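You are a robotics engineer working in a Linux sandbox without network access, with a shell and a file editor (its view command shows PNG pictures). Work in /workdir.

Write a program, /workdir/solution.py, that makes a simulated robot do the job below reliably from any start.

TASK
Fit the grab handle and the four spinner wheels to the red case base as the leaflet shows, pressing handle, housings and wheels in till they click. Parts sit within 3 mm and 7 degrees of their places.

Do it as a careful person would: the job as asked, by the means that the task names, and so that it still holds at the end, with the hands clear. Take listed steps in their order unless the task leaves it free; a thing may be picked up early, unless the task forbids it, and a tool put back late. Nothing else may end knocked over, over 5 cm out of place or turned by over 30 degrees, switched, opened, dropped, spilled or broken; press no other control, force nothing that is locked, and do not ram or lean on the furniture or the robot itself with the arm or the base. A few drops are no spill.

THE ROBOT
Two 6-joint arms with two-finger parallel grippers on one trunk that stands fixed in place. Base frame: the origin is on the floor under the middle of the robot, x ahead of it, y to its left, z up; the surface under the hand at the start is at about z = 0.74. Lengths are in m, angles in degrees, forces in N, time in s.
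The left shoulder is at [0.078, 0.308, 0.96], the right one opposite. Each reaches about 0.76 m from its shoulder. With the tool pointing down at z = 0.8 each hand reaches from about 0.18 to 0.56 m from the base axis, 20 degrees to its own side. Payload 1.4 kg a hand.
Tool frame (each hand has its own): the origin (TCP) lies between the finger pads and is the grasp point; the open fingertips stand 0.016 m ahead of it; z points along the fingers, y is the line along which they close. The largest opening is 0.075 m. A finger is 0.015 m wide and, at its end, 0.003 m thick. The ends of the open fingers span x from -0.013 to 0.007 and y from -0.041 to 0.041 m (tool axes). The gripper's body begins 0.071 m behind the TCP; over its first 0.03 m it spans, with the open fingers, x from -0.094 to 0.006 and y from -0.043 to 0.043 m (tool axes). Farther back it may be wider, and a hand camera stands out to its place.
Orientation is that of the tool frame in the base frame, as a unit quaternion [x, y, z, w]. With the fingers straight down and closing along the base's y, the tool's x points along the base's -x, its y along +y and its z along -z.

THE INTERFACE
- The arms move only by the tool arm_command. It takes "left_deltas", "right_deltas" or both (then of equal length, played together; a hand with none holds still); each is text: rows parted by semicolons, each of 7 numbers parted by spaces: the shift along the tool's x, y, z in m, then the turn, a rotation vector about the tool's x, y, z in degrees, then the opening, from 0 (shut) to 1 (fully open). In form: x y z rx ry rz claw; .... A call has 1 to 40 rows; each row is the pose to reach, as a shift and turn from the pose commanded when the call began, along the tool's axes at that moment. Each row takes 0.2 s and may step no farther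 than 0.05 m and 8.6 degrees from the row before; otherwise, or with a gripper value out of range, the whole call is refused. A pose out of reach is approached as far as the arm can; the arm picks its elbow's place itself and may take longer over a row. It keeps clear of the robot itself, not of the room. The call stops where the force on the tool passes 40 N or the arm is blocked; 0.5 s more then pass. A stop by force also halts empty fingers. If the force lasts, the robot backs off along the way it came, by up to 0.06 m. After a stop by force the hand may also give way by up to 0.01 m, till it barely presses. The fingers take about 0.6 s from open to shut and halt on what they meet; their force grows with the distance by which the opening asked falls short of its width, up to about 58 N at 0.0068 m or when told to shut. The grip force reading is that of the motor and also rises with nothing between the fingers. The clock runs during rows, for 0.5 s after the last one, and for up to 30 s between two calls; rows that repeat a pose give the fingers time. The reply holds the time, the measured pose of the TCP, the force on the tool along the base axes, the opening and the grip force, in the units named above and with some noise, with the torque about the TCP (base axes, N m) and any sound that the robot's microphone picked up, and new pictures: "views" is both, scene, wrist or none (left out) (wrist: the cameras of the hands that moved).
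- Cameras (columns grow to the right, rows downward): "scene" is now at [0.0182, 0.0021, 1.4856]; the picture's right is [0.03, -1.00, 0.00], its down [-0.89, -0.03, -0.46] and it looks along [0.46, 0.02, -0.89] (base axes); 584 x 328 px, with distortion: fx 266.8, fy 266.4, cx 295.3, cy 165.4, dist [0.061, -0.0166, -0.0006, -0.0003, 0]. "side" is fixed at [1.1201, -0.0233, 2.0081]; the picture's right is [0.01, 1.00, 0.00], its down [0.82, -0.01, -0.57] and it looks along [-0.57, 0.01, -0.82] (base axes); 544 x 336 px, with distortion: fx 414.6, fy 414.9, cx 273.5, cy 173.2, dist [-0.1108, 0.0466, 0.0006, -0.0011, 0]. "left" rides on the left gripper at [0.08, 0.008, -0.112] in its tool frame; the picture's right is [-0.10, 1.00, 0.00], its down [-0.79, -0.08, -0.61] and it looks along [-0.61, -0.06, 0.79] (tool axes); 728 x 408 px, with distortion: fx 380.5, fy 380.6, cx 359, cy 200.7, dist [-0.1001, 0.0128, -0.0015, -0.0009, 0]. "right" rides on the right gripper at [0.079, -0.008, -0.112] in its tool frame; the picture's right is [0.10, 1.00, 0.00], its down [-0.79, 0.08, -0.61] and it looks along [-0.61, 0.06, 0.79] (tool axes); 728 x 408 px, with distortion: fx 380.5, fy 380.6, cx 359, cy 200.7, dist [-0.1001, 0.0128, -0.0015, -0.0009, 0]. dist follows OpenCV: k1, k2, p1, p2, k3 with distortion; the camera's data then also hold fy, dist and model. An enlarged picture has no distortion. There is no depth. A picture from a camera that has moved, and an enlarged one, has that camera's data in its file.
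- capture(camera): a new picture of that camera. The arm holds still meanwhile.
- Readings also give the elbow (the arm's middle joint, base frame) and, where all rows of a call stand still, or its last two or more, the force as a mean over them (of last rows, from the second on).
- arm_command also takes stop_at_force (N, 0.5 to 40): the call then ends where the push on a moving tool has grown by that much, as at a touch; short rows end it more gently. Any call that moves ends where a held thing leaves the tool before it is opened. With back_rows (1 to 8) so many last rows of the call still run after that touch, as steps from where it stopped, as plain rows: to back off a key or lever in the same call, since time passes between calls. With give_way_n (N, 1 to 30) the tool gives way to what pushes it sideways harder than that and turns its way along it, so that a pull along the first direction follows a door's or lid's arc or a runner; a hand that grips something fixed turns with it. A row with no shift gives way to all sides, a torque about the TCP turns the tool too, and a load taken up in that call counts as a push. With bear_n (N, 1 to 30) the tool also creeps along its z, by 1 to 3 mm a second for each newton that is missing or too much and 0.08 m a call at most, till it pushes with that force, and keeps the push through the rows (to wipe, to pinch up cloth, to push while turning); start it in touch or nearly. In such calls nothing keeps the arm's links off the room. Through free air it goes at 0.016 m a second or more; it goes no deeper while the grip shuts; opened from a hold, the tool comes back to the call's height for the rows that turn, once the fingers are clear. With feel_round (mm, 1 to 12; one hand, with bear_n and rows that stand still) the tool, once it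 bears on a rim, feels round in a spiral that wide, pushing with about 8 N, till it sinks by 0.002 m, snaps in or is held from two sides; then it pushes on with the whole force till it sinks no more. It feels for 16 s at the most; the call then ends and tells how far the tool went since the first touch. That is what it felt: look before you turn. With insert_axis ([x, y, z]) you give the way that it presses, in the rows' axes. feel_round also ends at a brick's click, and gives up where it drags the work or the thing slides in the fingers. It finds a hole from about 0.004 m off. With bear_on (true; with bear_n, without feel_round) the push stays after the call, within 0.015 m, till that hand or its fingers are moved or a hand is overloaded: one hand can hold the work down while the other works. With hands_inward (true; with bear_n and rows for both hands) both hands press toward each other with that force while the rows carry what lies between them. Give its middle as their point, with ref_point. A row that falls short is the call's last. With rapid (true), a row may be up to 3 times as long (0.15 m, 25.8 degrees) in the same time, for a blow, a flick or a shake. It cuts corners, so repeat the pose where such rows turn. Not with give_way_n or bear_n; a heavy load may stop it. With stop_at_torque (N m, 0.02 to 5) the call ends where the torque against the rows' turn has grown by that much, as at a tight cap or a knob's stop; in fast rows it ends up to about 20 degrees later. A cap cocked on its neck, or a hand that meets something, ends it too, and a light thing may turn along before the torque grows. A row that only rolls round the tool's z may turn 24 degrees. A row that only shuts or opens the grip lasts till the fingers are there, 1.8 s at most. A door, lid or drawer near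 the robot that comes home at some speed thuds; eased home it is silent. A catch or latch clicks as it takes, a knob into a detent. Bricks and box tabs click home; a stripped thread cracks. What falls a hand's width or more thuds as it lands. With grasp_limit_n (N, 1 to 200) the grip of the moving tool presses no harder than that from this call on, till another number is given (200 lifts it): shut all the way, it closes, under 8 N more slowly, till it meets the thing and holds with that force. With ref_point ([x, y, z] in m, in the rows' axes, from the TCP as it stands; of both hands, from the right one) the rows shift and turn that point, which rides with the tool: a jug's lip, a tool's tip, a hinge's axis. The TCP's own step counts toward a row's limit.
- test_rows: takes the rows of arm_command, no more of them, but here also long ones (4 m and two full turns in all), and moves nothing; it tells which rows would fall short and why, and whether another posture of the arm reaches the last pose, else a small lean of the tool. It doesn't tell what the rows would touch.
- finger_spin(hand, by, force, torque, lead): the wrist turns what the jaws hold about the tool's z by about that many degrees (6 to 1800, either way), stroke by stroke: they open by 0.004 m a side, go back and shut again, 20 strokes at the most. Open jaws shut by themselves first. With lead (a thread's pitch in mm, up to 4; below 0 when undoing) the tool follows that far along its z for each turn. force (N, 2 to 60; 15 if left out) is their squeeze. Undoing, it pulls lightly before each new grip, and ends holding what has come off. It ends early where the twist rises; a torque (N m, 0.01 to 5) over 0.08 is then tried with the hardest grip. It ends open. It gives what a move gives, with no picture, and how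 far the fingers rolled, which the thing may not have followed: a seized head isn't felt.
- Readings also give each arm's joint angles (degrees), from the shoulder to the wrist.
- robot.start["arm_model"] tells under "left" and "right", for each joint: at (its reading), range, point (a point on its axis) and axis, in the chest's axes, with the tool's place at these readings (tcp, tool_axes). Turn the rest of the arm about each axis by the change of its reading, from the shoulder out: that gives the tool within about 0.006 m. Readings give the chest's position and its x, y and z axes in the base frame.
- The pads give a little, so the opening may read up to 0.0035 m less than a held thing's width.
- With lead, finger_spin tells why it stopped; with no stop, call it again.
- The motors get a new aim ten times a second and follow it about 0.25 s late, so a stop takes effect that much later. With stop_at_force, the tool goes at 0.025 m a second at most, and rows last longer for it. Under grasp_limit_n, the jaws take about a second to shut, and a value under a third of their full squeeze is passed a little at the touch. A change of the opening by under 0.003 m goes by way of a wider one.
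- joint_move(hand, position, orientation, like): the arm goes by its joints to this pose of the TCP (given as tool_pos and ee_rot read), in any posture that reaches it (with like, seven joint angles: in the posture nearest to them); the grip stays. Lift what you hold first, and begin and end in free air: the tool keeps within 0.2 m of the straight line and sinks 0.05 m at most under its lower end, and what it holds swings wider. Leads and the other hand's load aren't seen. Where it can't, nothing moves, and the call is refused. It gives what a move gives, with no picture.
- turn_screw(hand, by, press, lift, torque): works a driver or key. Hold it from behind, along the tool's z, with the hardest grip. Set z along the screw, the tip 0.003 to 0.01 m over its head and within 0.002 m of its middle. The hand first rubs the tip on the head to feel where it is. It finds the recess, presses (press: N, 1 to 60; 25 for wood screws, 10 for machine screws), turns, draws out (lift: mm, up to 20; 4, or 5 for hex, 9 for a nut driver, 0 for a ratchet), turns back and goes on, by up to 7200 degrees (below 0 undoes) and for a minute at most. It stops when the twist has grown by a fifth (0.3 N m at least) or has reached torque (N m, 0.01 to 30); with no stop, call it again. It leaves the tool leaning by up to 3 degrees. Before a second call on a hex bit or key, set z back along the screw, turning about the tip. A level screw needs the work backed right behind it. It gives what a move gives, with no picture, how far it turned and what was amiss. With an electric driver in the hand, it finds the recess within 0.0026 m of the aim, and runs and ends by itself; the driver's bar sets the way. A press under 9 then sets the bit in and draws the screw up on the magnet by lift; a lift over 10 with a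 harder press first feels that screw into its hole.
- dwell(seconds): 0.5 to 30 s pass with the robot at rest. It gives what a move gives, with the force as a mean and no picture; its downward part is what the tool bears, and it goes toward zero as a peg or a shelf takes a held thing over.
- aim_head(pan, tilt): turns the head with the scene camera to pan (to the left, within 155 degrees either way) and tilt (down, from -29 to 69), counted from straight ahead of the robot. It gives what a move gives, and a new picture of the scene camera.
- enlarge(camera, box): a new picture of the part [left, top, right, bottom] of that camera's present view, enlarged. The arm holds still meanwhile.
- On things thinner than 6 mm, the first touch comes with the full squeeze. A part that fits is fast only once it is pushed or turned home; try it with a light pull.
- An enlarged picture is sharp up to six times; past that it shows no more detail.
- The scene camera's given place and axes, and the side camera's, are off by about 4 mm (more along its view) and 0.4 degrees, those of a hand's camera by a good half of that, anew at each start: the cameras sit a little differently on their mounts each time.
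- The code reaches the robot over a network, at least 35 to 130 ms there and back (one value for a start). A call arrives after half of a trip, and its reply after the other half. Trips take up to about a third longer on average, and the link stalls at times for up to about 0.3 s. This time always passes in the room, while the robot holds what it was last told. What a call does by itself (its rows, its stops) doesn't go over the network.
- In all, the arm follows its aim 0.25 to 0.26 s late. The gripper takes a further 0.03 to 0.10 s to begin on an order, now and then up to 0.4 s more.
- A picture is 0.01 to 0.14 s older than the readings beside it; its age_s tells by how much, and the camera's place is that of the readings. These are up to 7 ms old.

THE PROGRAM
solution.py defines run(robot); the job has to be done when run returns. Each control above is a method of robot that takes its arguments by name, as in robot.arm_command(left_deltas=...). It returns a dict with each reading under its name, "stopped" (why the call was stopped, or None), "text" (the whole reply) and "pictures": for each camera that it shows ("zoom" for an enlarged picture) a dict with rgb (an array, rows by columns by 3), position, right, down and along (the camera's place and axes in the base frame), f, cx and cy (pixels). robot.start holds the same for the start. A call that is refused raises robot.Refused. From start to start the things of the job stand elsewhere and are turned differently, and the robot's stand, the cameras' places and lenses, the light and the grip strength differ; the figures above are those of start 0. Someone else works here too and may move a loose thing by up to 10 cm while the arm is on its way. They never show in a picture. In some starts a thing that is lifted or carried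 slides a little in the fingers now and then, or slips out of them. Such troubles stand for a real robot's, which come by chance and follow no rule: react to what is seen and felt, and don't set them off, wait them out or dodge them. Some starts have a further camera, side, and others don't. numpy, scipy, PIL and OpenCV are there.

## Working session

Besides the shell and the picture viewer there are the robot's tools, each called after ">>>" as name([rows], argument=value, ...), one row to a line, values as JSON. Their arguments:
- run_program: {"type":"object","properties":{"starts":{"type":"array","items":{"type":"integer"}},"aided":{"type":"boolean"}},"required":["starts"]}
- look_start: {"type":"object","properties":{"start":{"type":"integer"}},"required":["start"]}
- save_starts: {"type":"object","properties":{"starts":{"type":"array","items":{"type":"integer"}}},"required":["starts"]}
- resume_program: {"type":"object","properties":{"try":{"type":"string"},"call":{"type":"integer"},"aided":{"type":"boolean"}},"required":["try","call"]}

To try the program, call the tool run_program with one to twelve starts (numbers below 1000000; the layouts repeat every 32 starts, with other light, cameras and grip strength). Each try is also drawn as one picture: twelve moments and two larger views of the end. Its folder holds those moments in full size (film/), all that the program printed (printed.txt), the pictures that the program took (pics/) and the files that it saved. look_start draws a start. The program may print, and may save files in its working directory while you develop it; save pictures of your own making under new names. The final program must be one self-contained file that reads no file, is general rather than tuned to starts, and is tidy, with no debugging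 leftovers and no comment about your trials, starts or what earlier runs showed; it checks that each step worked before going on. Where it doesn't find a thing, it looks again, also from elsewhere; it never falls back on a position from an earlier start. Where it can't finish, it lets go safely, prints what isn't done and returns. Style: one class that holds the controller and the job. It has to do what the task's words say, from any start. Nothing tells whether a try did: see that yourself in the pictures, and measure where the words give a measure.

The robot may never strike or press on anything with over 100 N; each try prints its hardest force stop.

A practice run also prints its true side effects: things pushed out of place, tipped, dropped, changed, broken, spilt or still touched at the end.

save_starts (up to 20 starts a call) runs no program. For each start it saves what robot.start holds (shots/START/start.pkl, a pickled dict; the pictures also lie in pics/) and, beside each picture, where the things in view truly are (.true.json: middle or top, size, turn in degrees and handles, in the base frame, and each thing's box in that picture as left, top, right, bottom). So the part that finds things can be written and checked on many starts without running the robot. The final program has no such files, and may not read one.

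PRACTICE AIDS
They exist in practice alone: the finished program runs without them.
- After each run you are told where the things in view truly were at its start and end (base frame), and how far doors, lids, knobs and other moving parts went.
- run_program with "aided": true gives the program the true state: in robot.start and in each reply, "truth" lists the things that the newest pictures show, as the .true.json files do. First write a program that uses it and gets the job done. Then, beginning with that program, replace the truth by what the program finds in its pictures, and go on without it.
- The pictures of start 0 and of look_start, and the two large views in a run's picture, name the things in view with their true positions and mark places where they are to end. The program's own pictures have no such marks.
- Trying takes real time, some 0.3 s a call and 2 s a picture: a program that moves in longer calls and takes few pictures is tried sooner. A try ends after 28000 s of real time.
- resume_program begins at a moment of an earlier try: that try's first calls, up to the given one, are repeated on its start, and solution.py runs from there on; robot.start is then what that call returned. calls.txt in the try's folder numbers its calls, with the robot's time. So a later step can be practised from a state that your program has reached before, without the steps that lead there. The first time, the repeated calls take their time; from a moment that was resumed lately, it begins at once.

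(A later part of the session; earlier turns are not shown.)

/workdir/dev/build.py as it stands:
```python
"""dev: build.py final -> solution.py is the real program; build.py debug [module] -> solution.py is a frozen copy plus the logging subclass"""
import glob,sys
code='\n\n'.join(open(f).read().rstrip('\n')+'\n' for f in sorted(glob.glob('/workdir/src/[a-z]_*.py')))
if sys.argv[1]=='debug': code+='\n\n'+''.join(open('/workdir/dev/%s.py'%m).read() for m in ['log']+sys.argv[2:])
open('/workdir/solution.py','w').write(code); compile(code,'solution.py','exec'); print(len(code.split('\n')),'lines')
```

```bash
cd /workdir && cat src/f_planning.py
```

```text
# ---------------------------------------------------------------- room for the hand

CELL = 2.5 * MM
MAP_CORNER, MAP_CELLS = np.array([0.1, -0.75]), np.array([330, 600])
MAP_X, MAP_Y = MAP_CORNER[:, None, None] + CELL * (np.indices(MAP_CELLS) + 0.5)
MAP_PLACES = np.dstack([MAP_X, MAP_Y, np.full(MAP_CELLS, TABLE_Z)])
FROM_SHOULDER = np.hypot(MAP_X - 0.06, abs(MAP_Y) - 0.3)
LEVELS = np.r_[np.arange(0, 56), np.arange(56, 160, 5)]
BACK_OFF, HOVER = 0.025, 0.05
PARKED = {hand: np.radians([60 * side, -35, 110, 60, 0, 0]) for hand, side in SIDE.items()}


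def hand_points(side):
    """Rows of place, radius and the way that the point goes with the opening; for the fingers and for the body."""
    depths, back, front, thick = np.transpose(FINGER)
    rungs = np.r_[16, 12, np.arange(6.6, -50, -7)]
    rim = [(np.interp(z, depths, edge), z) for edge in (back, front) for z in rungs] + [(1.5, 16)]
    fingers = [(x, way * (1 + share * (np.interp(z, depths, thick) + LEAST_PLAY / MM - 1)), z, 0, way)
               for (x, z), share, way in product(rim, (0, 0.5, 1), (1, -1))]
    across = np.linspace(-94, 8, 7)
    rail = [(x, y, z, 0, 0) for x, y, z in product(across, np.linspace(-43, 43, 6), (-71, -101))
            if z == -71 or abs(y) == 43 or x in (-94, 8)]
    slides = [(x + 3, way * y, -58, 0, way) for x, y, way in product(across, (4, 30), (1, -1))]
    camera = [(x, side * y, z, 0, 0) for x, y, z in product((74, 89, 104), (-6, 22), (-138, -122, -106))]
    round_parts = [(x, 8 * side, -128, 10, 0) for x in (10, 30, 50)] + [(-44, 0, z, 31, 0) for z in (-110, -135)]
    return [np.array(rows) * (MM, MM, MM, MM, 1) for rows in (fingers, rail + slides + camera + round_parts)]


HAND_POINTS = {hand: hand_points(side) for hand, side in SIDE.items()}
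GRIPPER_BODY = np.array(list(product((-94, 6), (-43, 43), (-71, -101)))) * MM
LINE_OF_SIGHT = np.linspace((25, 0, -20), (70, 0, -95), 7) * MM


def hand_spheres(hand, q, widths, root=np.eye(4)):
    """Where the fingers' points are, where the spheres of hand and forearm are, and their radii."""
    T, places, axes = arm_chain(hand, q)
    T = root @ T
    half_opening = (widths / 2 * T[:, :3, 1].T).T[:, None]
    fingers, body = (apply(T, rows[:, :3]) + half_opening * rows[:, 4:] for rows in HAND_POINTS[hand])
    arm = np.stack([places[4], places[4] + 0.072 * axes[4], *np.linspace(places[3], places[2], 5)], axis=1)
    return fingers, np.hstack([body, apply(root, arm)]), np.r_[HAND_POINTS[hand][1][:, 3], 0.042, 0.04, [0.048] * 5]


def cells_of(points):
    return tuple(np.moveaxis(np.clip(((points[..., :2] - MAP_CORNER) / CELL).astype(int), 0, MAP_CELLS - 1), -1, 0))


def arm_mask(view, hand, q):
    """The pixels of a view that an arm may cover."""
    fingers, spheres, radii = hand_spheres(hand, q[None], np.array([FULL_OPENING]))
    T, places, _ = arm_chain(hand, q)
    body = spheres[0, radii < 0.04]
    ahead = apply(inv(T), body)[:, 0] > 0.009
    cube = 0.04 * np.array(list(product((-1, 1), repeat=3)))
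    limbs = [np.vstack([a + cube, b + cube]) for a, b in zip(places[1:], places[2:])]
    outlines = [pixels_of(view, points) for points in (fingers[0], body[ahead], body[~ahead], *limbs)]
    return widened(filled(outlines, view.size), 25)


def table_map(view):
    """Which cells are table, and heights that are safe to assume for what a survey hasn't accounted for."""
    pixels = np.rint(pixels_of(view, MAP_PLACES)).astype(int)
    column, row = np.moveaxis(np.clip(pixels, 0, view.size - 1), -1, 0)
    table = view.table[row, column] & (pixels[..., 0] == column) & (pixels[..., 1] == row)
    strange = opened(~view.shown & ~view.veiled & ~widened(~view.table, 25), 11)
    before_table = np.maximum.accumulate(table[::-1], axis=0)[::-1]
    heights = np.where(before_table, 0.1 * (table & strange[row, column]), 0.39)
    heights = np.where(FROM_SHOULDER < 0.36, np.minimum(heights, 0.1), heights)
    heights[np.all(np.abs(MAP_PLACES[..., :2]) < PLATE_CORNER[:2] + 10 * MM, axis=2)] = PLATE_CORNER[2] - TABLE_Z
    return table, np.float32(heights)


def relief(heights, things):
    """A map of heights over the table with things (kind and pose) added."""
    heights = heights.copy()
    for kind, T in things:
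        points = apply(T, kind.points)
        np.maximum.at(heights, cells_of(points), points[:, 2] - TABLE_Z)
    return cv2.morphologyEx(heights, cv2.MORPH_CLOSE, np.ones((3, 3), np.uint8))


def distance_field(heights):
    """For each level over each cell, the distance to the nearest thing that stands on the table."""
    field = np.empty((len(LEVELS), *MAP_CELLS), np.float32)
    across, up = np.full(MAP_CELLS, 999, np.float32), np.zeros(MAP_CELLS, np.float32)
    for k, (level, step) in enumerate(zip(LEVELS, np.diff(LEVELS, prepend=0))):
        flat = np.minimum(cv2.distanceTransform(np.uint8(heights <= (level + 0.1) * CELL), cv2.DIST_L2, 3), 999)
        up += step
        slant = cv2.magnitude(across, up)
        nearer = flat <= slant
        np.copyto(across, flat, where=nearer)
        np.copyto(up, 0, where=nearer)
        field[k] = np.minimum(flat, slant) * CELL
    return field


def clearance(field, points):
    level = np.searchsorted(LEVELS, np.maximum(points[..., 2] - TABLE_Z, 0) / CELL, 'right') - 1
    return field[(level, *cells_of(points))]


def posture(room, hand, T):
    return joints_for(hand, inv(room.roots[hand]) @ T)


def hand_room(room, hand, q, widths):
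    """The fingers' clearances, their height over the table, and the least clearance of all else."""
    fingers, spheres, radii = hand_spheres(hand, q, widths, room.roots[hand])
    body = np.minimum(clearance(room.field, spheres), spheres[..., 2] - TABLE_Z) - radii
    return clearance(room.field, fingers), fingers[..., 2].min(axis=1) - TABLE_Z, body.min(axis=1)


def plate_gap(room, hand, q):
    """How far the robot takes the gripper's body to be from its mounting plate. It won't go nearer than 30 mm."""
    corners = apply(tool_pose(hand, q - room.offsets[hand]), GRIPPER_BODY)
    return norm(np.maximum(np.abs(corners) - PLATE_CORNER, 0), axis=2).min(axis=1)


def stance_risks(room, hand, poses, widths):
    """How risky it is to bring the tool to each pose and away again; infinite where it can't be done."""
    risks = np.full(len(poses), np.inf)
    tilt = np.arccos(np.clip(-poses[:, 2, 2], -1, 1))
    upright = np.flatnonzero((tilt < 80 * DEG) & (poses[:, 1, 3] * SIDE[hand] > -0.27) & (widths <= WIDEST_GRIP))
    for use in np.array_split(upright, len(upright) // 4000 + 1):
        back = backed(poses[use], BACK_OFF)
        q = posture(room, hand, np.array([poses[use], back, raised(poses[use], 0.035), raised(back, HOVER)]))
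        slack = np.minimum(joint_room(q), 85 * DEG - np.abs(q[..., 4])).min(axis=0)
        elbow = q[:3, :, 2].min(axis=0)
        gap = plate_gap(room, hand, q[0])
        keep = (slack > 7 * DEG) & (elbow > STRETCHED + 2 * DEG) & (gap > 30 * MM)
        use, slack, elbow, gap, q = use[keep], slack[keep], elbow[keep], gap[keep], q[:, keep]
        fingers, height, body = hand_room(room, hand, q[0], widths[use])
        fingers_back, _, body_back = hand_room(room, hand, q[1], widths[use])
        fingers, body = np.minimum(fingers, fingers_back), np.minimum(body, body_back)
        touching = np.sum(fingers == 0, axis=1)
        outlook = clearance(room.field, apply(poses[use], LINE_OF_SIGHT)).min(axis=1)
        risk = (5 * ramp(fingers.min(axis=1), 8 * MM, 0) ** 2 + 1.5 * touching + 8 * ramp(height, 4 * MM, -4 * MM) ** 2
                + 8 * ramp(body, 16 * MM, 0) ** 2 + 6 * ramp(gap, 38 * MM, 30 * MM) + 3 * ramp(outlook, 8 * MM, 0)
                + 5 * ramp(slack, 20 * DEG, 4 * DEG) ** 2 + 10 * ramp(elbow, 62 * DEG, STRETCHED) ** 2
                + (tilt[use] / (45 * DEG)) ** 2 + 8 * ramp(tilt[use], 57 * DEG, 80 * DEG))
        for mishap in room.mishaps:
            risk += 4 * np.exp(-np.sum(((poses[use] - mishap)[:, :3] / (0.6, 0.6, 0.6, 0.03)) ** 2, axis=(1, 2)))
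        risks[use] = np.where((touching < 9) & (height > -4 * MM) & (body > 2 * MM), risk, np.inf)
    return risks


def route(room, hand, start, goal, width, load):
    """Postures from start to goal: the shortest way by the joints that keeps hand and load (points) well clear.

    The way may rise first and come down last, and the arm may draw in to swing round.
    """
    best, least = None, np.inf
    for first, last, drawn_in in product((0, 0.04, 0.09, 0.16), (0, 0.04, 0.09, 0.16), (False, True)):
        stops = posture(room, hand, np.array([start, raised(start, first), raised(goal, last), goal]))
        swing = [np.r_[stop[0], PARKED[hand][1:]] for stop in stops[1:3] if drawn_in]
        stops = np.clip([*stops[:2], *swing, *stops[2:]], *JOINT_RANGE.T)
        q = paced(hand, stops[0], stops[np.r_[False, norm(np.diff(stops[:-1], axis=0), axis=1) > 1e-6, True]], 0.04)
        fine = paced(hand, stops[0], q, 0.015)
        fingers, height, body = hand_room(room, hand, fine, np.full(len(fine), width))
        carried = apply(room.roots[hand] @ tool_pose(hand, fine), load)
        carried = np.minimum(clearance(room.field, carried), carried[..., 2] - TABLE_Z)
        gaps = np.min([fingers.min(axis=1), height, body, carried.min(axis=1)], axis=0)
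        cost = len(q) + 20 * np.sum(ramp(gaps, 0.035, 0) ** 3)
        if cost < least and gaps.min() >= min(4 * MM, gaps[0], gaps[-1]):
            best, least = q, cost
    return best


def table_margin(table):
    return cv2.distanceTransform(np.uint8(table), cv2.DIST_L2, 3) * CELL


def best_spots(merit, count=12):
    """The places of the highest merit on a map, well apart."""
    spots = []
    while len(spots) < count and merit.max() > 0:
        spot = MAP_PLACES[np.unravel_index(merit.argmax(), merit.shape)]
        merit[np.hypot(MAP_X - spot[0], MAP_Y - spot[1]) < 0.1] = 0
        spots.append(spot)
    return np.reshape(spots, (-1, 3))


def free_spots(room):
    """Places on the table with room to set a part down."""
    gap = np.minimum(room.field[0], table_margin(room.table)) * ((MAP_X > 0.23) & (MAP_X < 0.6) & (abs(MAP_Y) < 0.48))
    return best_spots(np.where(gap > 0.042, np.minimum(gap, 0.075) - 0.04 * np.hypot(MAP_X - 0.36, MAP_Y), 0))


def search_spots(room, chance):
    """Places on the table to seek a lost part at: first where something unknown lies, then anywhere."""
    within_reach = room.table & (FROM_SHOULDER < 0.72)
    unknown = cv2.blur(np.float32(within_reach & (room.clutter > 0)), (17, 17))
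    return best_spots(within_reach * (unknown + 0.1 * chance.random(MAP_CELLS)))


def free_shifts(room, kind, T, count=20):
    """Shifts by which a part can slide toward open table without meeting anything or nearing the edge."""
    points = apply(T, kind.points[::25])
    steps = rz(AROUND)[:, None, :, 0] * np.arange(0, 0.245, 0.01)[:, None]
    middles = points.mean(axis=0) + steps
    touching = np.mean(clearance(room.field, points + steps[:, :, None]) < 2 * MM, axis=2)
    margin = table_margin(room.table)[cells_of(middles)]
    free = (touching < touching[0, 0] + 0.02) & (margin > min(margin[0, 0], 0.045) - 4 * MM)
    ends = np.minimum.accumulate(free, axis=1) & (np.arange(free.shape[1]) % 4 == 3)
    remoteness = np.hypot(middles[..., 0] - 0.4, middles[..., 1] / 2)
    merit = np.minimum(room.field[0][cells_of(middles)], 0.08) - 0.1 * remoteness
    return steps[ends][np.argsort(-merit[ends])[:count]]


# ---------------------------------------------------------------- choosing grips and stations

RELAY_RISK, PUSH_RISK, FAIR_RISK, HIGH_RISK = 3.0, 5.0, 6.0, 12.0
NO_PLAN = Record(risk=np.inf, way_in=np.inf)
MOST_SWIVEL = 35 * DEG
SKEWS = np.radians([20, -20, 35, -35, 50, -50, 62, -62])
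FINGERTIPS, PUSH_OPENING = np.array([1.5, 0, 16]) * MM, 14 * MM
LEANS = np.array([rz(way) @ ry(tilt * DEG) @ rz(roll) @ ry(np.pi)
                  for tilt in (0, 15, 30, 45, 57) for way in AROUND[::2 if tilt else 24] for roll in AROUND])


def risk_of(plan):
    return plan.risk


def weigh(room, hands, stations, grips):
    """The risk for each pose of a part, each hand and each grip."""
    poses, widths = (stations[:, None] @ grips.poses).reshape(-1, 4, 4), np.tile(grips.widths, len(stations))
    return np.stack([stance_risks(room, hand, poses, widths).reshape(len(stations), -1) for hand in hands], axis=1)


def least_risks(room, kind, poses):
    """The least risk of taking up a part, for each of some poses."""
    return np.min(weigh(room, SIDE, poses, kind.grips) + kind.grips.risks, axis=(1, 2))


def centre_of(kind, T):
    return apply(T, kind.points.mean(axis=0))


def pushing_stances(kind, T, way):
    """Tool poses with the fingertips just over the table and just behind a part that is to be pushed along a way."""
    points, rows = apply(T, kind.points), HAND_POINTS['left'][0]
    fingers = apply(pose(LEANS), rows[:, :3] + PUSH_OPENING / 2 * rows[:, 4:] * Y_AXIS - FINGERTIPS)
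    height = points[:, 2].min() + 4 * MM - fingers[..., 2].min(axis=1)
    front = np.where(fingers[..., 2] + height[:, None] < points[:, 2].max(), fingers @ way, 0).max(axis=1)
    behind = np.min((points - centre_of(kind, T)) @ way) - front - 6 * MM
    tips = centre_of(kind, T) * (1, 1, 0) + np.outer(behind, way) + np.outer(height, Z_AXIS)
    return pose(LEANS, tips - LEANS @ FINGERTIPS)


def hovering(stance):
    """Where the tool waits over a stance; lower if the camera is underneath, so that the part stays in its view."""
    return raised(backed(stance, BACK_OFF), HOVER * (1 + 0.5 * min(stance[2, 0], 0)))


def askew(poses, widths, skew):
    """Tool poses turned about the upright through their pads, and the widths to open for.

    Fingers that shut from there turn the part on the table, till they hold it as the grip was meant to.
    """
    wider = (widths + 22 * MM * np.abs(np.sin(skew))) / np.cos(skew)
    return turned_about(poses, (poses @ PADS)[..., :3, 3], skew), wider


def by_sort(risks, grips):
    return np.minimum.reduceat(risks, np.flatnonzero(np.diff(grips.sorts, prepend=-1)), axis=-1)


def plan_ahead(room, grips, stations):
    """Fills in the risk that is still to come once a part rests at each station.

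    Gives, for each hand and grip, the risk to come once the part is held that way.
    """
    risks = by_sort(weigh(room, SIDE, np.array([station.pose for station in stations]), grips), grips)
    final = np.array([station.final for station in stations])
    toll = np.array([station.toll for station in stations])
    onward = np.where(final, toll, np.inf)
    for _ in range(4):
        held = (risks + onward[:, None, None]).min(axis=0)
        onward = toll + np.where(final, 0, (risks + by_sort(grips.risks, grips) + held).min(axis=(1, 2)))
    for station, risk in zip(stations, onward):
        station.onward = risk
    return held[:, grips.sorts]


def table_stations(kind, spots):
    """Ways to set a part down between two grips."""
    return [Record(pose=shifted(rest, spot), seat=None, final=False, toll=RELAY_RISK + 1.5 * min(k, 2))
            for k, rests in enumerate(kind.rests[:3]) for rest in rests[::2] for spot in spots]
```

```bash
cd /workdir && cp -r src dev/src_032 && python3 dev/build.py debug
```

```text
2197 lines
```

>>> run_program(starts=[41,50,51,52,73,82,84,80])

```text
start 41: the program ran to its end; ended at 1048 s after 783 calls; force stops 0; side effects: none; picture: runs/032_start41/film.png
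truly, at the start (base frame, m): red case base middle [0.441, 0.111, 0.767], turned -37.0 degrees; wheel fork middle [0.646, 0.456, 0.754], turned 77.0 degrees; wheel fork middle [0.614, 0.398, 0.754], turned -36.0 degrees; wheel fork middle [0.424, 0.521, 0.754], turned -110.0 degrees; wheel fork middle [0.477, 0.293, 0.754], turned 143.0 degrees; swivel housing middle [0.401, 0.351, 0.754], turned 143.0 degrees; twin wheel middle [0.687, -0.201, 0.765], turned 19.0 degrees; swivel housing middle [0.312, 0.598, 0.754], turned 82.0 degrees; twin wheel middle [0.726, -0.112, 0.765], turned 170.0 degrees; swivel housing middle [0.365, 0.458, 0.754], turned 109.0 degrees; twin wheel middle [0.398, -0.249, 0.765], turned 44.0 degrees; swivel housing middle [0.483, 0.591, 0.754], turned -144.0 degrees; twin wheel middle [0.489, -0.291, 0.765], turned 11.0 degrees; grab handle middle [0.382, -0.129, 0.758], turned 58.0 degrees; wheel stand middle [0.525, -0.15, 0.745], turned -90.0 degrees; fork stand middle [0.55, 0.405, 0.752], turned -90.0 degrees
truly, at the end (base frame, m): red case base middle [0.436, 0.11, 0.766], turned -38.0 degrees; wheel fork middle [0.386, 0.227, 0.823], turned -38.0 degrees; wheel fork middle [0.562, 0.09, 0.823], turned -38.0 degrees; wheel fork middle [0.492, 0.0, 0.823], turned -38.0 degrees; wheel fork middle [0.315, 0.138, 0.823], turned -36.0 degrees; swivel housing middle [0.56, 0.086, 0.798], turned 142.0 degrees; twin wheel middle [0.32, 0.145, 0.844], turned 143.0 degrees; swivel housing middle [0.313, 0.134, 0.798], turned 52.0 degrees; twin wheel middle [0.567, 0.097, 0.844], turned -38.0 degrees; swivel housing middle [0.383, 0.224, 0.798], turned 142.0 degrees; twin wheel middle [0.391, 0.234, 0.844], turned 142.0 degrees;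 swivel housing middle [0.489, -0.004, 0.798], turned 142.0 degrees; twin wheel middle [0.497, 0.007, 0.844], turned -38.0 degrees; grab handle middle [0.436, 0.11, 0.803], turned 142.0 degrees
Setback: can't get at the wheel fork
Setback: the base isn't where it was
All parts are fitted.

start 50: the program ran to its end; ended at 989 s after 755 calls; force stops 0; side effects: none; picture: runs/032_start50/film.png
truly, at the start (base frame, m): red case base middle [0.497, 0.111, 0.767], turned -176.0 degrees; wheel fork middle [0.58, 0.504, 0.754], turned -162.0 degrees; wheel fork middle [0.579, 0.294, 0.754], turned -65.0 degrees; wheel fork middle [0.35, 0.324, 0.753], turned 158.0 degrees; wheel fork middle [0.329, 0.264, 0.754], turned 176.0 degrees; swivel housing middle [0.462, 0.285, 0.754], turned 89.0 degrees; twin wheel middle [0.73, -0.128, 0.765], turned -36.0 degrees; swivel housing middle [0.365, 0.374, 0.754], turned -100.0 degrees; twin wheel middle [0.641, -0.325, 0.765], turned 71.0 degrees; swivel housing middle [0.472, 0.406, 0.754], turned -64.0 degrees; twin wheel middle [0.454, -0.194, 0.765], turned 110.0 degrees; swivel housing middle [0.504, 0.535, 0.754], turned -180.0 degrees; twin wheel middle [0.734, -0.252, 0.765], turned -123.0 degrees; grab handle middle [0.378, -0.079, 0.758], turned 125.0 degrees; wheel stand middle [0.575, -0.15, 0.745], turned -90.0 degrees; fork stand middle [0.6, 0.405, 0.752], turned -90.0 degrees
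truly, at the end (base frame, m): red case base middle [0.486, 0.106, 0.766], turned 180.0 degrees; wheel fork middle [0.598, 0.158, 0.823], turned 179.0 degrees; wheel fork middle [0.374, 0.045, 0.823], turned 179.0 degrees; wheel fork middle [0.598, 0.043, 0.823], turned 180.0 degrees; wheel fork middle [0.375, 0.159, 0.823], turned 179.0 degrees; swivel housing middle [0.599, 0.162, 0.798], turned -180.0 degrees; twin wheel middle [0.598, 0.149, 0.844], turned 0.0 degrees; swivel housing middle [0.598, 0.048, 0.798], turned 180.0 degrees; twin wheel middle [0.598, 0.035, 0.844], turned 0.0 degrees; swivel housing middle [0.374, 0.05, 0.798], turned 180.0 degrees; twin wheel middle [0.374, 0.037, 0.844], turned 179.0 degrees; swivel housing middle [0.375, 0.164, 0.798], turned 0.0 degrees; twin wheel middle [0.374, 0.151, 0.844], turned -180.0 degrees; grab handle middle [0.486, 0.106, 0.803], turned 180.0 degrees
All parts are fitted.

start 51: the program ran to its end; ended at 847 s after 713 calls; force stops 0; side effects: none; picture: runs/032_start51/film.png
truly, at the start (base frame, m): red case base middle [0.494, 0.098, 0.767], turned 91.0 degrees; wheel fork middle [0.561, 0.303, 0.753], turned 130.0 degrees; wheel fork middle [0.407, 0.339, 0.754], turned 15.0 degrees; wheel fork middle [0.31, 0.269, 0.753], turned -24.0 degrees; wheel fork middle [0.302, 0.193, 0.753], turned -158.0 degrees; swivel housing middle [0.322, 0.375, 0.754], turned -8.0 degrees; twin wheel middle [0.432, -0.136, 0.768], turned 180.0 degrees; swivel housing middle [0.322, 0.455, 0.754], turned -103.0 degrees; twin wheel middle [0.434, -0.347, 0.765], turned -105.0 degrees; swivel housing middle [0.417, 0.488, 0.754], turned -29.0 degrees; twin wheel middle [0.338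, 0.047, 0.765], turned -156.0 degrees; swivel housing middle [0.688, 0.496, 0.754], turned -167.0 degrees; twin wheel middle [0.645, -0.192, 0.765], turned -134.0 degrees; grab handle middle [0.342, -0.203, 0.758], turned -104.0 degrees; fork stand middle [0.55, 0.405, 0.752], turned -90.0 degrees; wheel stand middle [0.521, -0.16, 0.745], turned -93.0 degrees
truly, at the end (base frame, m): red case base middle [0.492, 0.099, 0.766], turned 91.0 degrees; wheel fork middle [0.429, 0.21, 0.823], turned 89.0 degrees; wheel fork middle [0.542, 0.212, 0.823], turned 91.0 degrees; wheel fork middle [0.546, -0.012, 0.823], turned 92.0 degrees; wheel fork middle [0.432, -0.014, 0.823], turned 91.0 degrees; swivel housing middle [0.437, -0.014, 0.798], turned -89.0 degrees; twin wheel middle [0.424, -0.014, 0.844], turned 91.0 degrees; swivel housing middle [0.433, 0.21, 0.798], turned -179.0 degrees; twin wheel middle [0.538, -0.013, 0.844], turned -88.0 degrees; swivel housing middle [0.547, 0.212, 0.798], turned 91.0 degrees; twin wheel middle [0.534, 0.211, 0.844], turned -89.0 degrees; swivel housing middle [0.551, -0.012, 0.798], turned -179.0 degrees; twin wheel middle [0.42, 0.21, 0.844], turned -90.0 degrees; grab handle middle [0.492, 0.099, 0.803], turned -89.0 degrees
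All parts are fitted.

start 52: the program ran to its end; ended at 1077 s after 823 calls; force stops 0; side effects: none; picture: runs/032_start52/film.png
truly, at the start (base frame, m): red case base middle [0.359, 0.021, 0.767], turned -88.0 degrees; wheel fork middle [0.427, 0.213, 0.754], turned -123.0 degrees; wheel fork middle [0.571, 0.357, 0.754], turned 44.0 degrees; wheel fork middle [0.531, 0.109, 0.754], turned -123.0 degrees; wheel fork middle [0.225, 0.056, 0.754], turned -140.0 degrees; swivel housing middle [0.41, 0.456, 0.754], turned 117.0 degrees; twin wheel middle [0.637, -0.204, 0.765], turned -129.0 degrees; swivel housing middle [0.247, 0.265, 0.754], turned -178.0 degrees; twin wheel middle [0.539, -0.39, 0.765], turned -60.0 degrees; swivel housing middle [0.331, 0.282, 0.754], turned -60.0 degrees; twin wheel middle [0.42, -0.411, 0.765], turned 162.0 degrees; swivel housing middle [0.303, 0.455, 0.754], turned 49.0 degrees; twin wheel middle [0.209, -0.089, 0.765], turned 67.0 degrees; grab handle middle [0.274, -0.343, 0.758], turned -3.0 degrees; fork stand middle [0.46, 0.306, 0.752], turned -83.0 degrees; wheel stand middle [0.425, -0.25, 0.745], turned -90.0 degrees
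truly, at the end (base frame, m): red case base middle [0.363, 0.024, 0.766], turned -89.0 degrees; wheel fork middle [0.427, -0.086, 0.823], turned -88.0 degrees; wheel fork middle [0.422, 0.137, 0.823], turned -89.0 degrees; wheel fork middle [0.313, -0.089, 0.823], turned -89.0 degrees; wheel fork middle [0.309, 0.134, 0.823], turned -89.0 degrees; swivel housing middle [0.309, -0.089, 0.798], turned 91.0 degrees; twin wheel middle [0.317, 0.135, 0.844], turned -89.0 degrees; swivel housing middle [0.304, 0.135, 0.798], turned 91.0 degrees; twin wheel middle [0.431, 0.137, 0.844], turned -89.0 degrees; swivel housing middle [0.418, 0.137, 0.798], turned -179.0 degrees; twin wheel middle [0.436, -0.086, 0.844], turned -89.0 degrees; swivel housing middle [0.423, -0.087, 0.798], turned 1.0 degrees; twin wheel middle [0.322, -0.089, 0.844], turned 91.0 degrees; grab handle middle [0.363, 0.024, 0.803], turned 91.0 degrees
Setback: can't get at the wheel fork
Setback: can't get at the wheel fork
Setback: can't get at the twin wheel
Setback: the twin wheel isn't where it was
All parts are fitted.

start 73: the program ran to its end; ended at 834 s after 646 calls; force stops 0; side effects: none; picture: runs/032_start73/film.png
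truly, at the start (base frame, m): red case base middle [0.441, 0.111, 0.767], turned -37.0 degrees; wheel fork middle [0.646, 0.456, 0.754], turned 77.0 degrees; wheel fork middle [0.614, 0.398, 0.754], turned -36.0 degrees; wheel fork middle [0.424, 0.521, 0.754], turned -110.0 degrees; wheel fork middle [0.477, 0.293, 0.754], turned 143.0 degrees; swivel housing middle [0.401, 0.351, 0.754], turned 143.0 degrees; twin wheel middle [0.687, -0.201, 0.765], turned 19.0 degrees; swivel housing middle [0.312, 0.598, 0.754], turned 82.0 degrees; twin wheel middle [0.726, -0.112, 0.765], turned 170.0 degrees; swivel housing middle [0.365, 0.458, 0.754], turned 109.0 degrees; twin wheel middle [0.398, -0.249, 0.765], turned 44.0 degrees; swivel housing middle [0.483, 0.591, 0.754], turned -144.0 degrees; twin wheel middle [0.489, -0.291, 0.765], turned 11.0 degrees; grab handle middle [0.382, -0.129, 0.758], turned 58.0 degrees; wheel stand middle [0.525, -0.15, 0.745], turned -90.0 degrees; fork stand middle [0.55, 0.405, 0.752], turned -90.0 degrees
truly, at the end (base frame, m): red case base middle [0.442, 0.112, 0.766], turned -37.0 degrees; wheel fork middle [0.389, 0.228, 0.823], turned -37.0 degrees; wheel fork middle [0.5, 0.003, 0.823], turned -37.0 degrees; wheel fork middle [0.569, 0.094, 0.823], turned -36.0 degrees; wheel fork middle [0.321, 0.137, 0.823], turned -37.0 degrees; swivel housing middle [0.566, 0.091, 0.798], turned 143.0 degrees; twin wheel middle [0.326, 0.143, 0.844], turned 143.0 degrees; swivel housing middle [0.318, 0.133, 0.798], turned 143.0 degrees; twin wheel middle [0.574, 0.101, 0.844], turned -37.0 degrees; swivel housing middle [0.498, -0.001, 0.798], turned -37.0 degrees; twin wheel middle [0.394, 0.235, 0.844], turned 143.0 degrees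; swivel housing middle [0.386, 0.225, 0.798], turned 144.0 degrees; twin wheel middle [0.505, 0.009, 0.844], turned 143.0 degrees; grab handle middle [0.442, 0.112, 0.803], turned 143.0 degrees
All parts are fitted.

start 82: the program ran to its end; ended at 1103 s after 836 calls; force stops 0; side effects: none; picture: runs/032_start82/film.png
truly, at the start (base frame, m): red case base middle [0.497, 0.111, 0.767], turned -176.0 degrees; wheel fork middle [0.58, 0.504, 0.754], turned -162.0 degrees; wheel fork middle [0.579, 0.294, 0.754], turned -65.0 degrees; wheel fork middle [0.35, 0.324, 0.753], turned 158.0 degrees; wheel fork middle [0.329, 0.264, 0.754], turned 176.0 degrees; swivel housing middle [0.462, 0.285, 0.754], turned 89.0 degrees; twin wheel middle [0.73, -0.128, 0.765], turned -36.0 degrees; swivel housing middle [0.365, 0.374, 0.754], turned -100.0 degrees; twin wheel middle [0.641, -0.325, 0.765], turned 71.0 degrees; swivel housing middle [0.472, 0.406, 0.754], turned -64.0 degrees; twin wheel middle [0.454, -0.194, 0.765], turned 110.0 degrees; swivel housing middle [0.504, 0.535, 0.754], turned -180.0 degrees; twin wheel middle [0.734, -0.252, 0.765], turned -123.0 degrees; grab handle middle [0.378, -0.079, 0.758], turned 125.0 degrees; fork stand middle [0.6, 0.405, 0.752], turned -90.0 degrees; wheel stand middle [0.575, -0.15, 0.745], turned -90.0 degrees
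truly, at the end (base frame, m): red case base middle [0.495, 0.112, 0.766], turned -175.0 degrees; wheel fork middle [0.602, 0.173, 0.823], turned -177.0 degrees; wheel fork middle [0.388, 0.041, 0.823], turned -176.0 degrees; wheel fork middle [0.612, 0.06, 0.823], turned -177.0 degrees; wheel fork middle [0.379, 0.155, 0.823], turned -175.0 degrees; swivel housing middle [0.602, 0.178, 0.798], turned -176.0 degrees; twin wheel middle [0.603, 0.165, 0.844], turned 5.0 degrees; swivel housing middle [0.388, 0.046, 0.798], turned 94.0 degrees; twin wheel middle [0.612, 0.051, 0.844], turned 5.0 degrees; swivel housing middle [0.379, 0.16, 0.798], turned -175.0 degrees; twin wheel middle [0.389, 0.033, 0.844], turned -175.0 degrees; swivel housing middle [0.611, 0.064, 0.798], turned -175.0 degrees; twin wheel middle [0.38, 0.146, 0.844], turned -175.0 degrees; grab handle middle [0.495, 0.112, 0.803], turned -176.0 degrees
Setback: the swivel housing isn't where it was
Setback: the wheel fork didn't go in
All parts are fitted.

start 84: the program ran to its end; ended at 969 s after 765 calls; force stops 0; side effects: none; picture: runs/032_start84/film.png
truly, at the start (base frame, m): red case base middle [0.359, 0.021, 0.767], turned -88.0 degrees; wheel fork middle [0.427, 0.213, 0.754], turned -123.0 degrees; wheel fork middle [0.571, 0.357, 0.754], turned 44.0 degrees; wheel fork middle [0.531, 0.109, 0.754], turned -122.0 degrees; wheel fork middle [0.225, 0.056, 0.754], turned -140.0 degrees; swivel housing middle [0.41, 0.456, 0.754], turned 117.0 degrees; twin wheel middle [0.637, -0.204, 0.765], turned -129.0 degrees; swivel housing middle [0.247, 0.265, 0.754], turned -178.0 degrees; twin wheel middle [0.539, -0.389, 0.765], turned -60.0 degrees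; swivel housing middle [0.331, 0.282, 0.754], turned -60.0 degrees; twin wheel middle [0.421, -0.411, 0.765], turned 162.0 degrees; swivel housing middle [0.303, 0.455, 0.754], turned 49.0 degrees; twin wheel middle [0.209, -0.089, 0.765], turned 67.0 degrees; grab handle middle [0.274, -0.343, 0.758], turned -3.0 degrees; wheel stand middle [0.425, -0.25, 0.745], turned -90.0 degrees; fork stand middle [0.46, 0.306, 0.752], turned -83.0 degrees
truly, at the end (base frame, m): red case base middle [0.364, 0.02, 0.766], turned -88.0 degrees; wheel fork middle [0.43, -0.09, 0.823], turned -87.0 degrees; wheel fork middle [0.42, 0.134, 0.823], turned -88.0 degrees; wheel fork middle [0.316, -0.095, 0.823], turned -88.0 degrees; wheel fork middle [0.307, 0.129, 0.823], turned -88.0 degrees; swivel housing middle [0.312, -0.095, 0.798], turned 2.0 degrees; twin wheel middle [0.429, 0.134, 0.844], turned -88.0 degrees; swivel housing middle [0.416, 0.134, 0.798], turned -178.0 degrees; twin wheel middle [0.324, -0.094, 0.844], turned -88.0 degrees; swivel housing middle [0.426, -0.09, 0.798], turned -87.0 degrees; twin wheel middle [0.438, -0.089, 0.844], turned -87.0 degrees; swivel housing middle [0.302, 0.129, 0.798], turned 92.0 degrees; twin wheel middle [0.315, 0.129, 0.844], turned -88.0 degrees; grab handle middle [0.364, 0.02, 0.803], turned 92.0 degrees
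Setback: can't get at the wheel fork
Setback: can't get at the wheel fork
Setback: can't get at the twin wheel
All parts are fitted.

start 80: the program ran to its end; ended at 1068 s after 847 calls; force stops 0; side effects: none; picture: runs/032_start80/film.png
truly, at the start (base frame, m): red case base middle [0.508, -0.075, 0.767], turned 1.0 degrees; wheel fork middle [0.329, 0.1, 0.754], turned 51.0 degrees; wheel fork middle [0.684, 0.104, 0.754], turned -166.0 degrees; wheel fork middle [0.402, 0.12, 0.754], turned 102.0 degrees; wheel fork middle [0.642, 0.098, 0.754], turned -42.0 degrees; swivel housing middle [0.525, 0.351, 0.754], turned 87.0 degrees; twin wheel middle [0.477, -0.343, 0.771], turned 7.0 degrees; swivel housing middle [0.471, 0.256, 0.754], turned -37.0 degrees; twin wheel middle [0.545, -0.516, 0.765], turned -49.0 degrees; swivel housing middle [0.664, 0.321, 0.754], turned -20.0 degrees; twin wheel middle [0.342, -0.279, 0.765], turned -3.0 degrees; swivel housing middle [0.37, 0.362, 0.754], turned 59.0 degrees; twin wheel middle [0.574, -0.244, 0.765], turned 75.0 degrees; grab handle middle [0.379, -0.374, 0.758], turned -32.0 degrees; fork stand middle [0.6, 0.205, 0.752], turned -90.0 degrees; wheel stand middle [0.548, -0.371, 0.745], turned -79.0 degrees
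truly, at the end (base frame, m): red case base middle [0.506, -0.077, 0.766], turned 1.0 degrees; wheel fork middle [0.393, -0.018, 0.823], turned 1.0 degrees; wheel fork middle [0.616, -0.013, 0.823], turned 2.0 degrees; wheel fork middle [0.395, -0.131, 0.823], turned 1.0 degrees; wheel fork middle [0.618, -0.128, 0.823], turned 2.0 degrees; swivel housing middle [0.394, -0.136, 0.798], turned -89.0 degrees; twin wheel middle [0.393, -0.009, 0.844], turned 1.0 degrees; swivel housing middle [0.618, -0.132, 0.798], turned 1.0 degrees; twin wheel middle [0.618, -0.119, 0.844], turned 2.0 degrees; swivel housing middle [0.617, -0.018, 0.798], turned -89.0 degrees; twin wheel middle [0.394, -0.122, 0.844], turned 1.0 degrees; swivel housing middle [0.393, -0.022, 0.798], turned -89.0 degrees; twin wheel middle [0.616, -0.005, 0.844], turned 1.0 degrees; grab handle middle [0.506, -0.077, 0.803], turned 1.0 degrees
Setback: the left arm stopped: stopped in row 1 (left hand): the held thing left the tool; the commanded pose is now the measured one
Setback: the wheel fork slid in the fingers
All parts are fitted.
```

```bash
cd /workdir && ls runs | tail -10 && python3 dev/brief.py 032 2>&1 | head -120
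```

```text
031_start52
031_start85
032_start41
032_start50
032_start51
032_start52
032_start73
032_start80
032_start82
032_start84
032_start41 | hal r2 w22 >30 ok | hol r4 w54 >30 ok | hol r5 w54 >0 ok | hol r4 w54 >30 ok | hol r2 w54 >1 ok | fol r5 w13 >30 ok | fol r7 w13 >45 ok | fol (0.42,0.53) r11 w13 >hou61 | for sk99 r1 w13 ok | fol (0.62,0.40) r15 w24 !!345 can't get at the wheel fork | fol (0.63,0.40) r23 w24 >hou39 | fol r3 w24 {HEARD pop call 405} >48 !!412 the base isn't where it was >tab46 | hol sk99 r6 w54 ok | fol (0.38,0.35) r25 w10 >tab2 | for (0.35,-0.02) r18 w10 >tab40 | for r6 w13 >45 ok | whr r2 w38 >31 ok | whl r5 w38 >1 ok | whr (0.69,-0.19) r11 w50 >46 {HEARD pop call 670} | whl sk99 r0 w38 ok | whr (0.73,-0.10) r18 w50 >tab44 | whl r5 w50 >30 ok END clock 1047 real 1293 cpu 180 

032_start50 | hal r0 w22 >15 ok | hol r4 w54 >30 ok | hol r7 w54 >0 ok | hol r5 w54 >45 ok | hol (0.37,0.38) r9 w54 >46 ok | fol r8 w13 >61 ok | fol (0.58,0.29) r10 w13 >tab21 | fol r7 w13 >44 ok | fol (0.58,0.52) r16 w29 >tab29 | fol r8 w13 >hou47 | fol sk99 r3 w24 ok | fol (0.37,0.32) r32 w10 >tab1 | fol (0.43,0.37) r23 w10 >tab37 | fol (0.42,0.38) r12 w13 >hou46 | for r7 w24 >61 {HEARD pop call 511} ok | whr r5 w38 >14 ok | whr r7 w50 >52 {HEARD pop call 616} | whl sk99 r5 w50 ok | whr (0.75,-0.25) r15 w50 >45 ok | whr (0.74,-0.12) r20 w50 >tab48 | whl r4 w50 >30 ok END clock 988 real 1307 cpu 202 

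032_start51 | hal r2 w22 >46 ok | hol r3 w54 >15 ok | hol r3 w54 >15 ok | hol r2 w54 >15 ok | hol (0.71,0.50) r8 w54 >45 ok | fol r7 w13 >hou31 | fol r0 w13 >15 ok | fol (0.58,0.30) r14 w24 >61 ok | fol (0.33,0.27) r20 w10 >tab33 | for (0.34,-0.16) r12 w24 >75 ok | fol (0.32,0.20) r20 w10 >tab15 | for (0.34,0.26) r12 w24 >hou60 | for r0 w13 >16 ok | whr r1 w38 >43 ok | whl r1 w38 >15 ok | whr r0 w38 >18 ok | whr r5 w50 >47 ok END clock 846 real 1142 cpu 163 

032_start52 | Rwhr r3 w12 >tab1 | har r3 w22 >0 ok | hol r4 w54 >15 ok | hol r3 w54 >0 ok | hol r4 w54 >30 ok | hol r3 w54 >15 ok | fol r5 w13 >hou30 | fol r0 w13 >15 ok | fol (0.23,0.06) r12 w13 !!332 can't get at the wheel fork | fol (0.43,0.22) r10 w29 >tab37 | fol r1 w13 >45 ok | fol r6 w13 >tab21 | fol r2 w13 >30 ok | fol (0.23,0.06) r18 w13 !!476 can't get at the wheel fork | for sk77 (0.23,0.06) r8 | for (0.26,-0.12) r16 w10 >tab26 | for r6 w13 >hou60 | fol r0 w13 >2 ok | whr r0 w38 >13 ok | whr r2 w38 >43 ok | whr r2 w38 !!706 can't get at the twin wheel | whr r4 !!720 the twin wheel isn't where it was | whr r0 w38 >2 ok | whr r4 w50 >30 ok END clock 1076 real 1384 cpu 258 

032_start73 | hal r2 w22 >30 ok | hol r4 w54 >30 ok | hol r4 w54 >30 ok | hol r3 w54 >15 ok | hol r2 w54 >1 ok | fol r5 w13 >35 ok | fol r7 w13 >47 ok | fol (0.41,0.52) r10 w13 >hou52 | fol sk99 r2 w24 ok | fol (0.63,0.39) r24 w10 >tab47 | fol (0.33,0.44) r15 w10 >tab36 | for r3 w13 >60 ok | whr r2 w38 >26 ok | whl r5 w38 >1 ok | whr (0.69,-0.20) r11 w50 >47 ok | whr (0.72,-0.11) r15 w50 >tab45 | whl r4 w50 >29 ok END clock 833 real 1021 cpu 138 

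032_start80 | Rfol r8 w29 >tab35 !!45 the left arm stopped: stopped in row 1 (left hand): the held thing lef | har r1 w22 >28 ok | hol r6 w54 >15 ok | hol (0.52,0.36) r9 w54 >30 ok | hol r8 w54 >tab0 | hor r5 w54 >45 ok | hol (0.66,0.33) r11 w54 >tab45 | hor r6 w54 >45 ok | for r6 w13 >45 ok | for (0.33,0.10) r10 w13 >tab7 | for r7 w13 >44 ok | fol (0.60,0.09) r20 w13 >tab21 | for (0.36,0.09) r15 w13 >tab22 {HEARD thud call 444} !!445 the wheel fork slid in the fingers | for (0.39,-0.40) r12 w13 >hou44 | for sk99 r6 w24 ok | fol (0.68,0.12) r34 w29 >tab49 | for (0.36,0.11) r17 w13 >tab23 | for (0.41,-0.46) r12 w13 >hou46 | fol r8 w24 {HEARD pop call 637} >63 ok | whr r5 w50 >44 ok | whr r4 w38 >0 ok | whr r5 w38 >14 ok | whr r7 w50 >45 ok END clock 1068 real 1328 cpu 207 

032_start82 | hal r0 w22 >14 ok | hol r4 w54 >30 ok | hol r5 w54 >46 ok | hol r2 w54 >1 ok | hol r2 w54 !!195 the swivel housing isn't where it was | hol r2 w54 >0 ok | fol r8 w13 >62 ok | fol (0.56,0.29) r10 w13 >tab22 | fol r7 w13 >45 ok | fol (0.56,0.51) r16 w29 >tab29 | fol r8 w13 >hou47 | fol sk99 r3 w24 ok | fol (0.35,0.32) r32 w10 >tab1 | fol (0.38,0.46) r24 w10 >tab37 | fol (0.36,0.47) r12 w13 >hou46 !!505 the wheel fork didn't go in >hou45 | for r8 w24 {HEARD pop call 545} >63 ok | whr r5 w38 >28 ok | whr r8 w50 >53 {HEARD pop call 664} | whr sk99 r6 w50 ok | whr (0.72,-0.25) r16 w50 >46 {HEARD pop call 723} | whl sk99 r0 w38 ok | whr (0.72,-0.13) r20 w50 >60 {HEARD pop call 800} | whl sk99 r4 w50 ok END clock 1103 real 1481 cpu 230 

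032_start84 | Rwhr r5 w50 >tab15 | Rfol (0.22,0.07) r12 w13 !!64 can't get at the wheel fork | har r4 w22 >15 ok | hol r3 w54 >0 ok | hol r4 w54 >31 ok | hol r3 w54 >0 ok | hol r3 w54 >14 ok | fol r5 w13 >hou30 | fol r0 w13 >16 ok | fol (0.42,0.22) r10 w29 >tab37 | fol r1 w13 >45 ok | fol (0.52,0.12) r8 w13 >tab22 | fol r4 w13 >hou45 | for r0 w13 >1 ok | fol (0.22,0.07) r16 w13 !!488 can't get at the wheel fork | fol sk-35 (0.22,0.07) r19 w13 >hou59 | fol r0 w13 >1 ok | whr r0 w38 >14 ok | whr r1 w38 !!624 can't get at the twin wheel | whr r3 w38 >3 ok | whr r5 w38 >44 ok | whr r3 w38 >32 ok END clock 969 real 1335 cpu 227 
```

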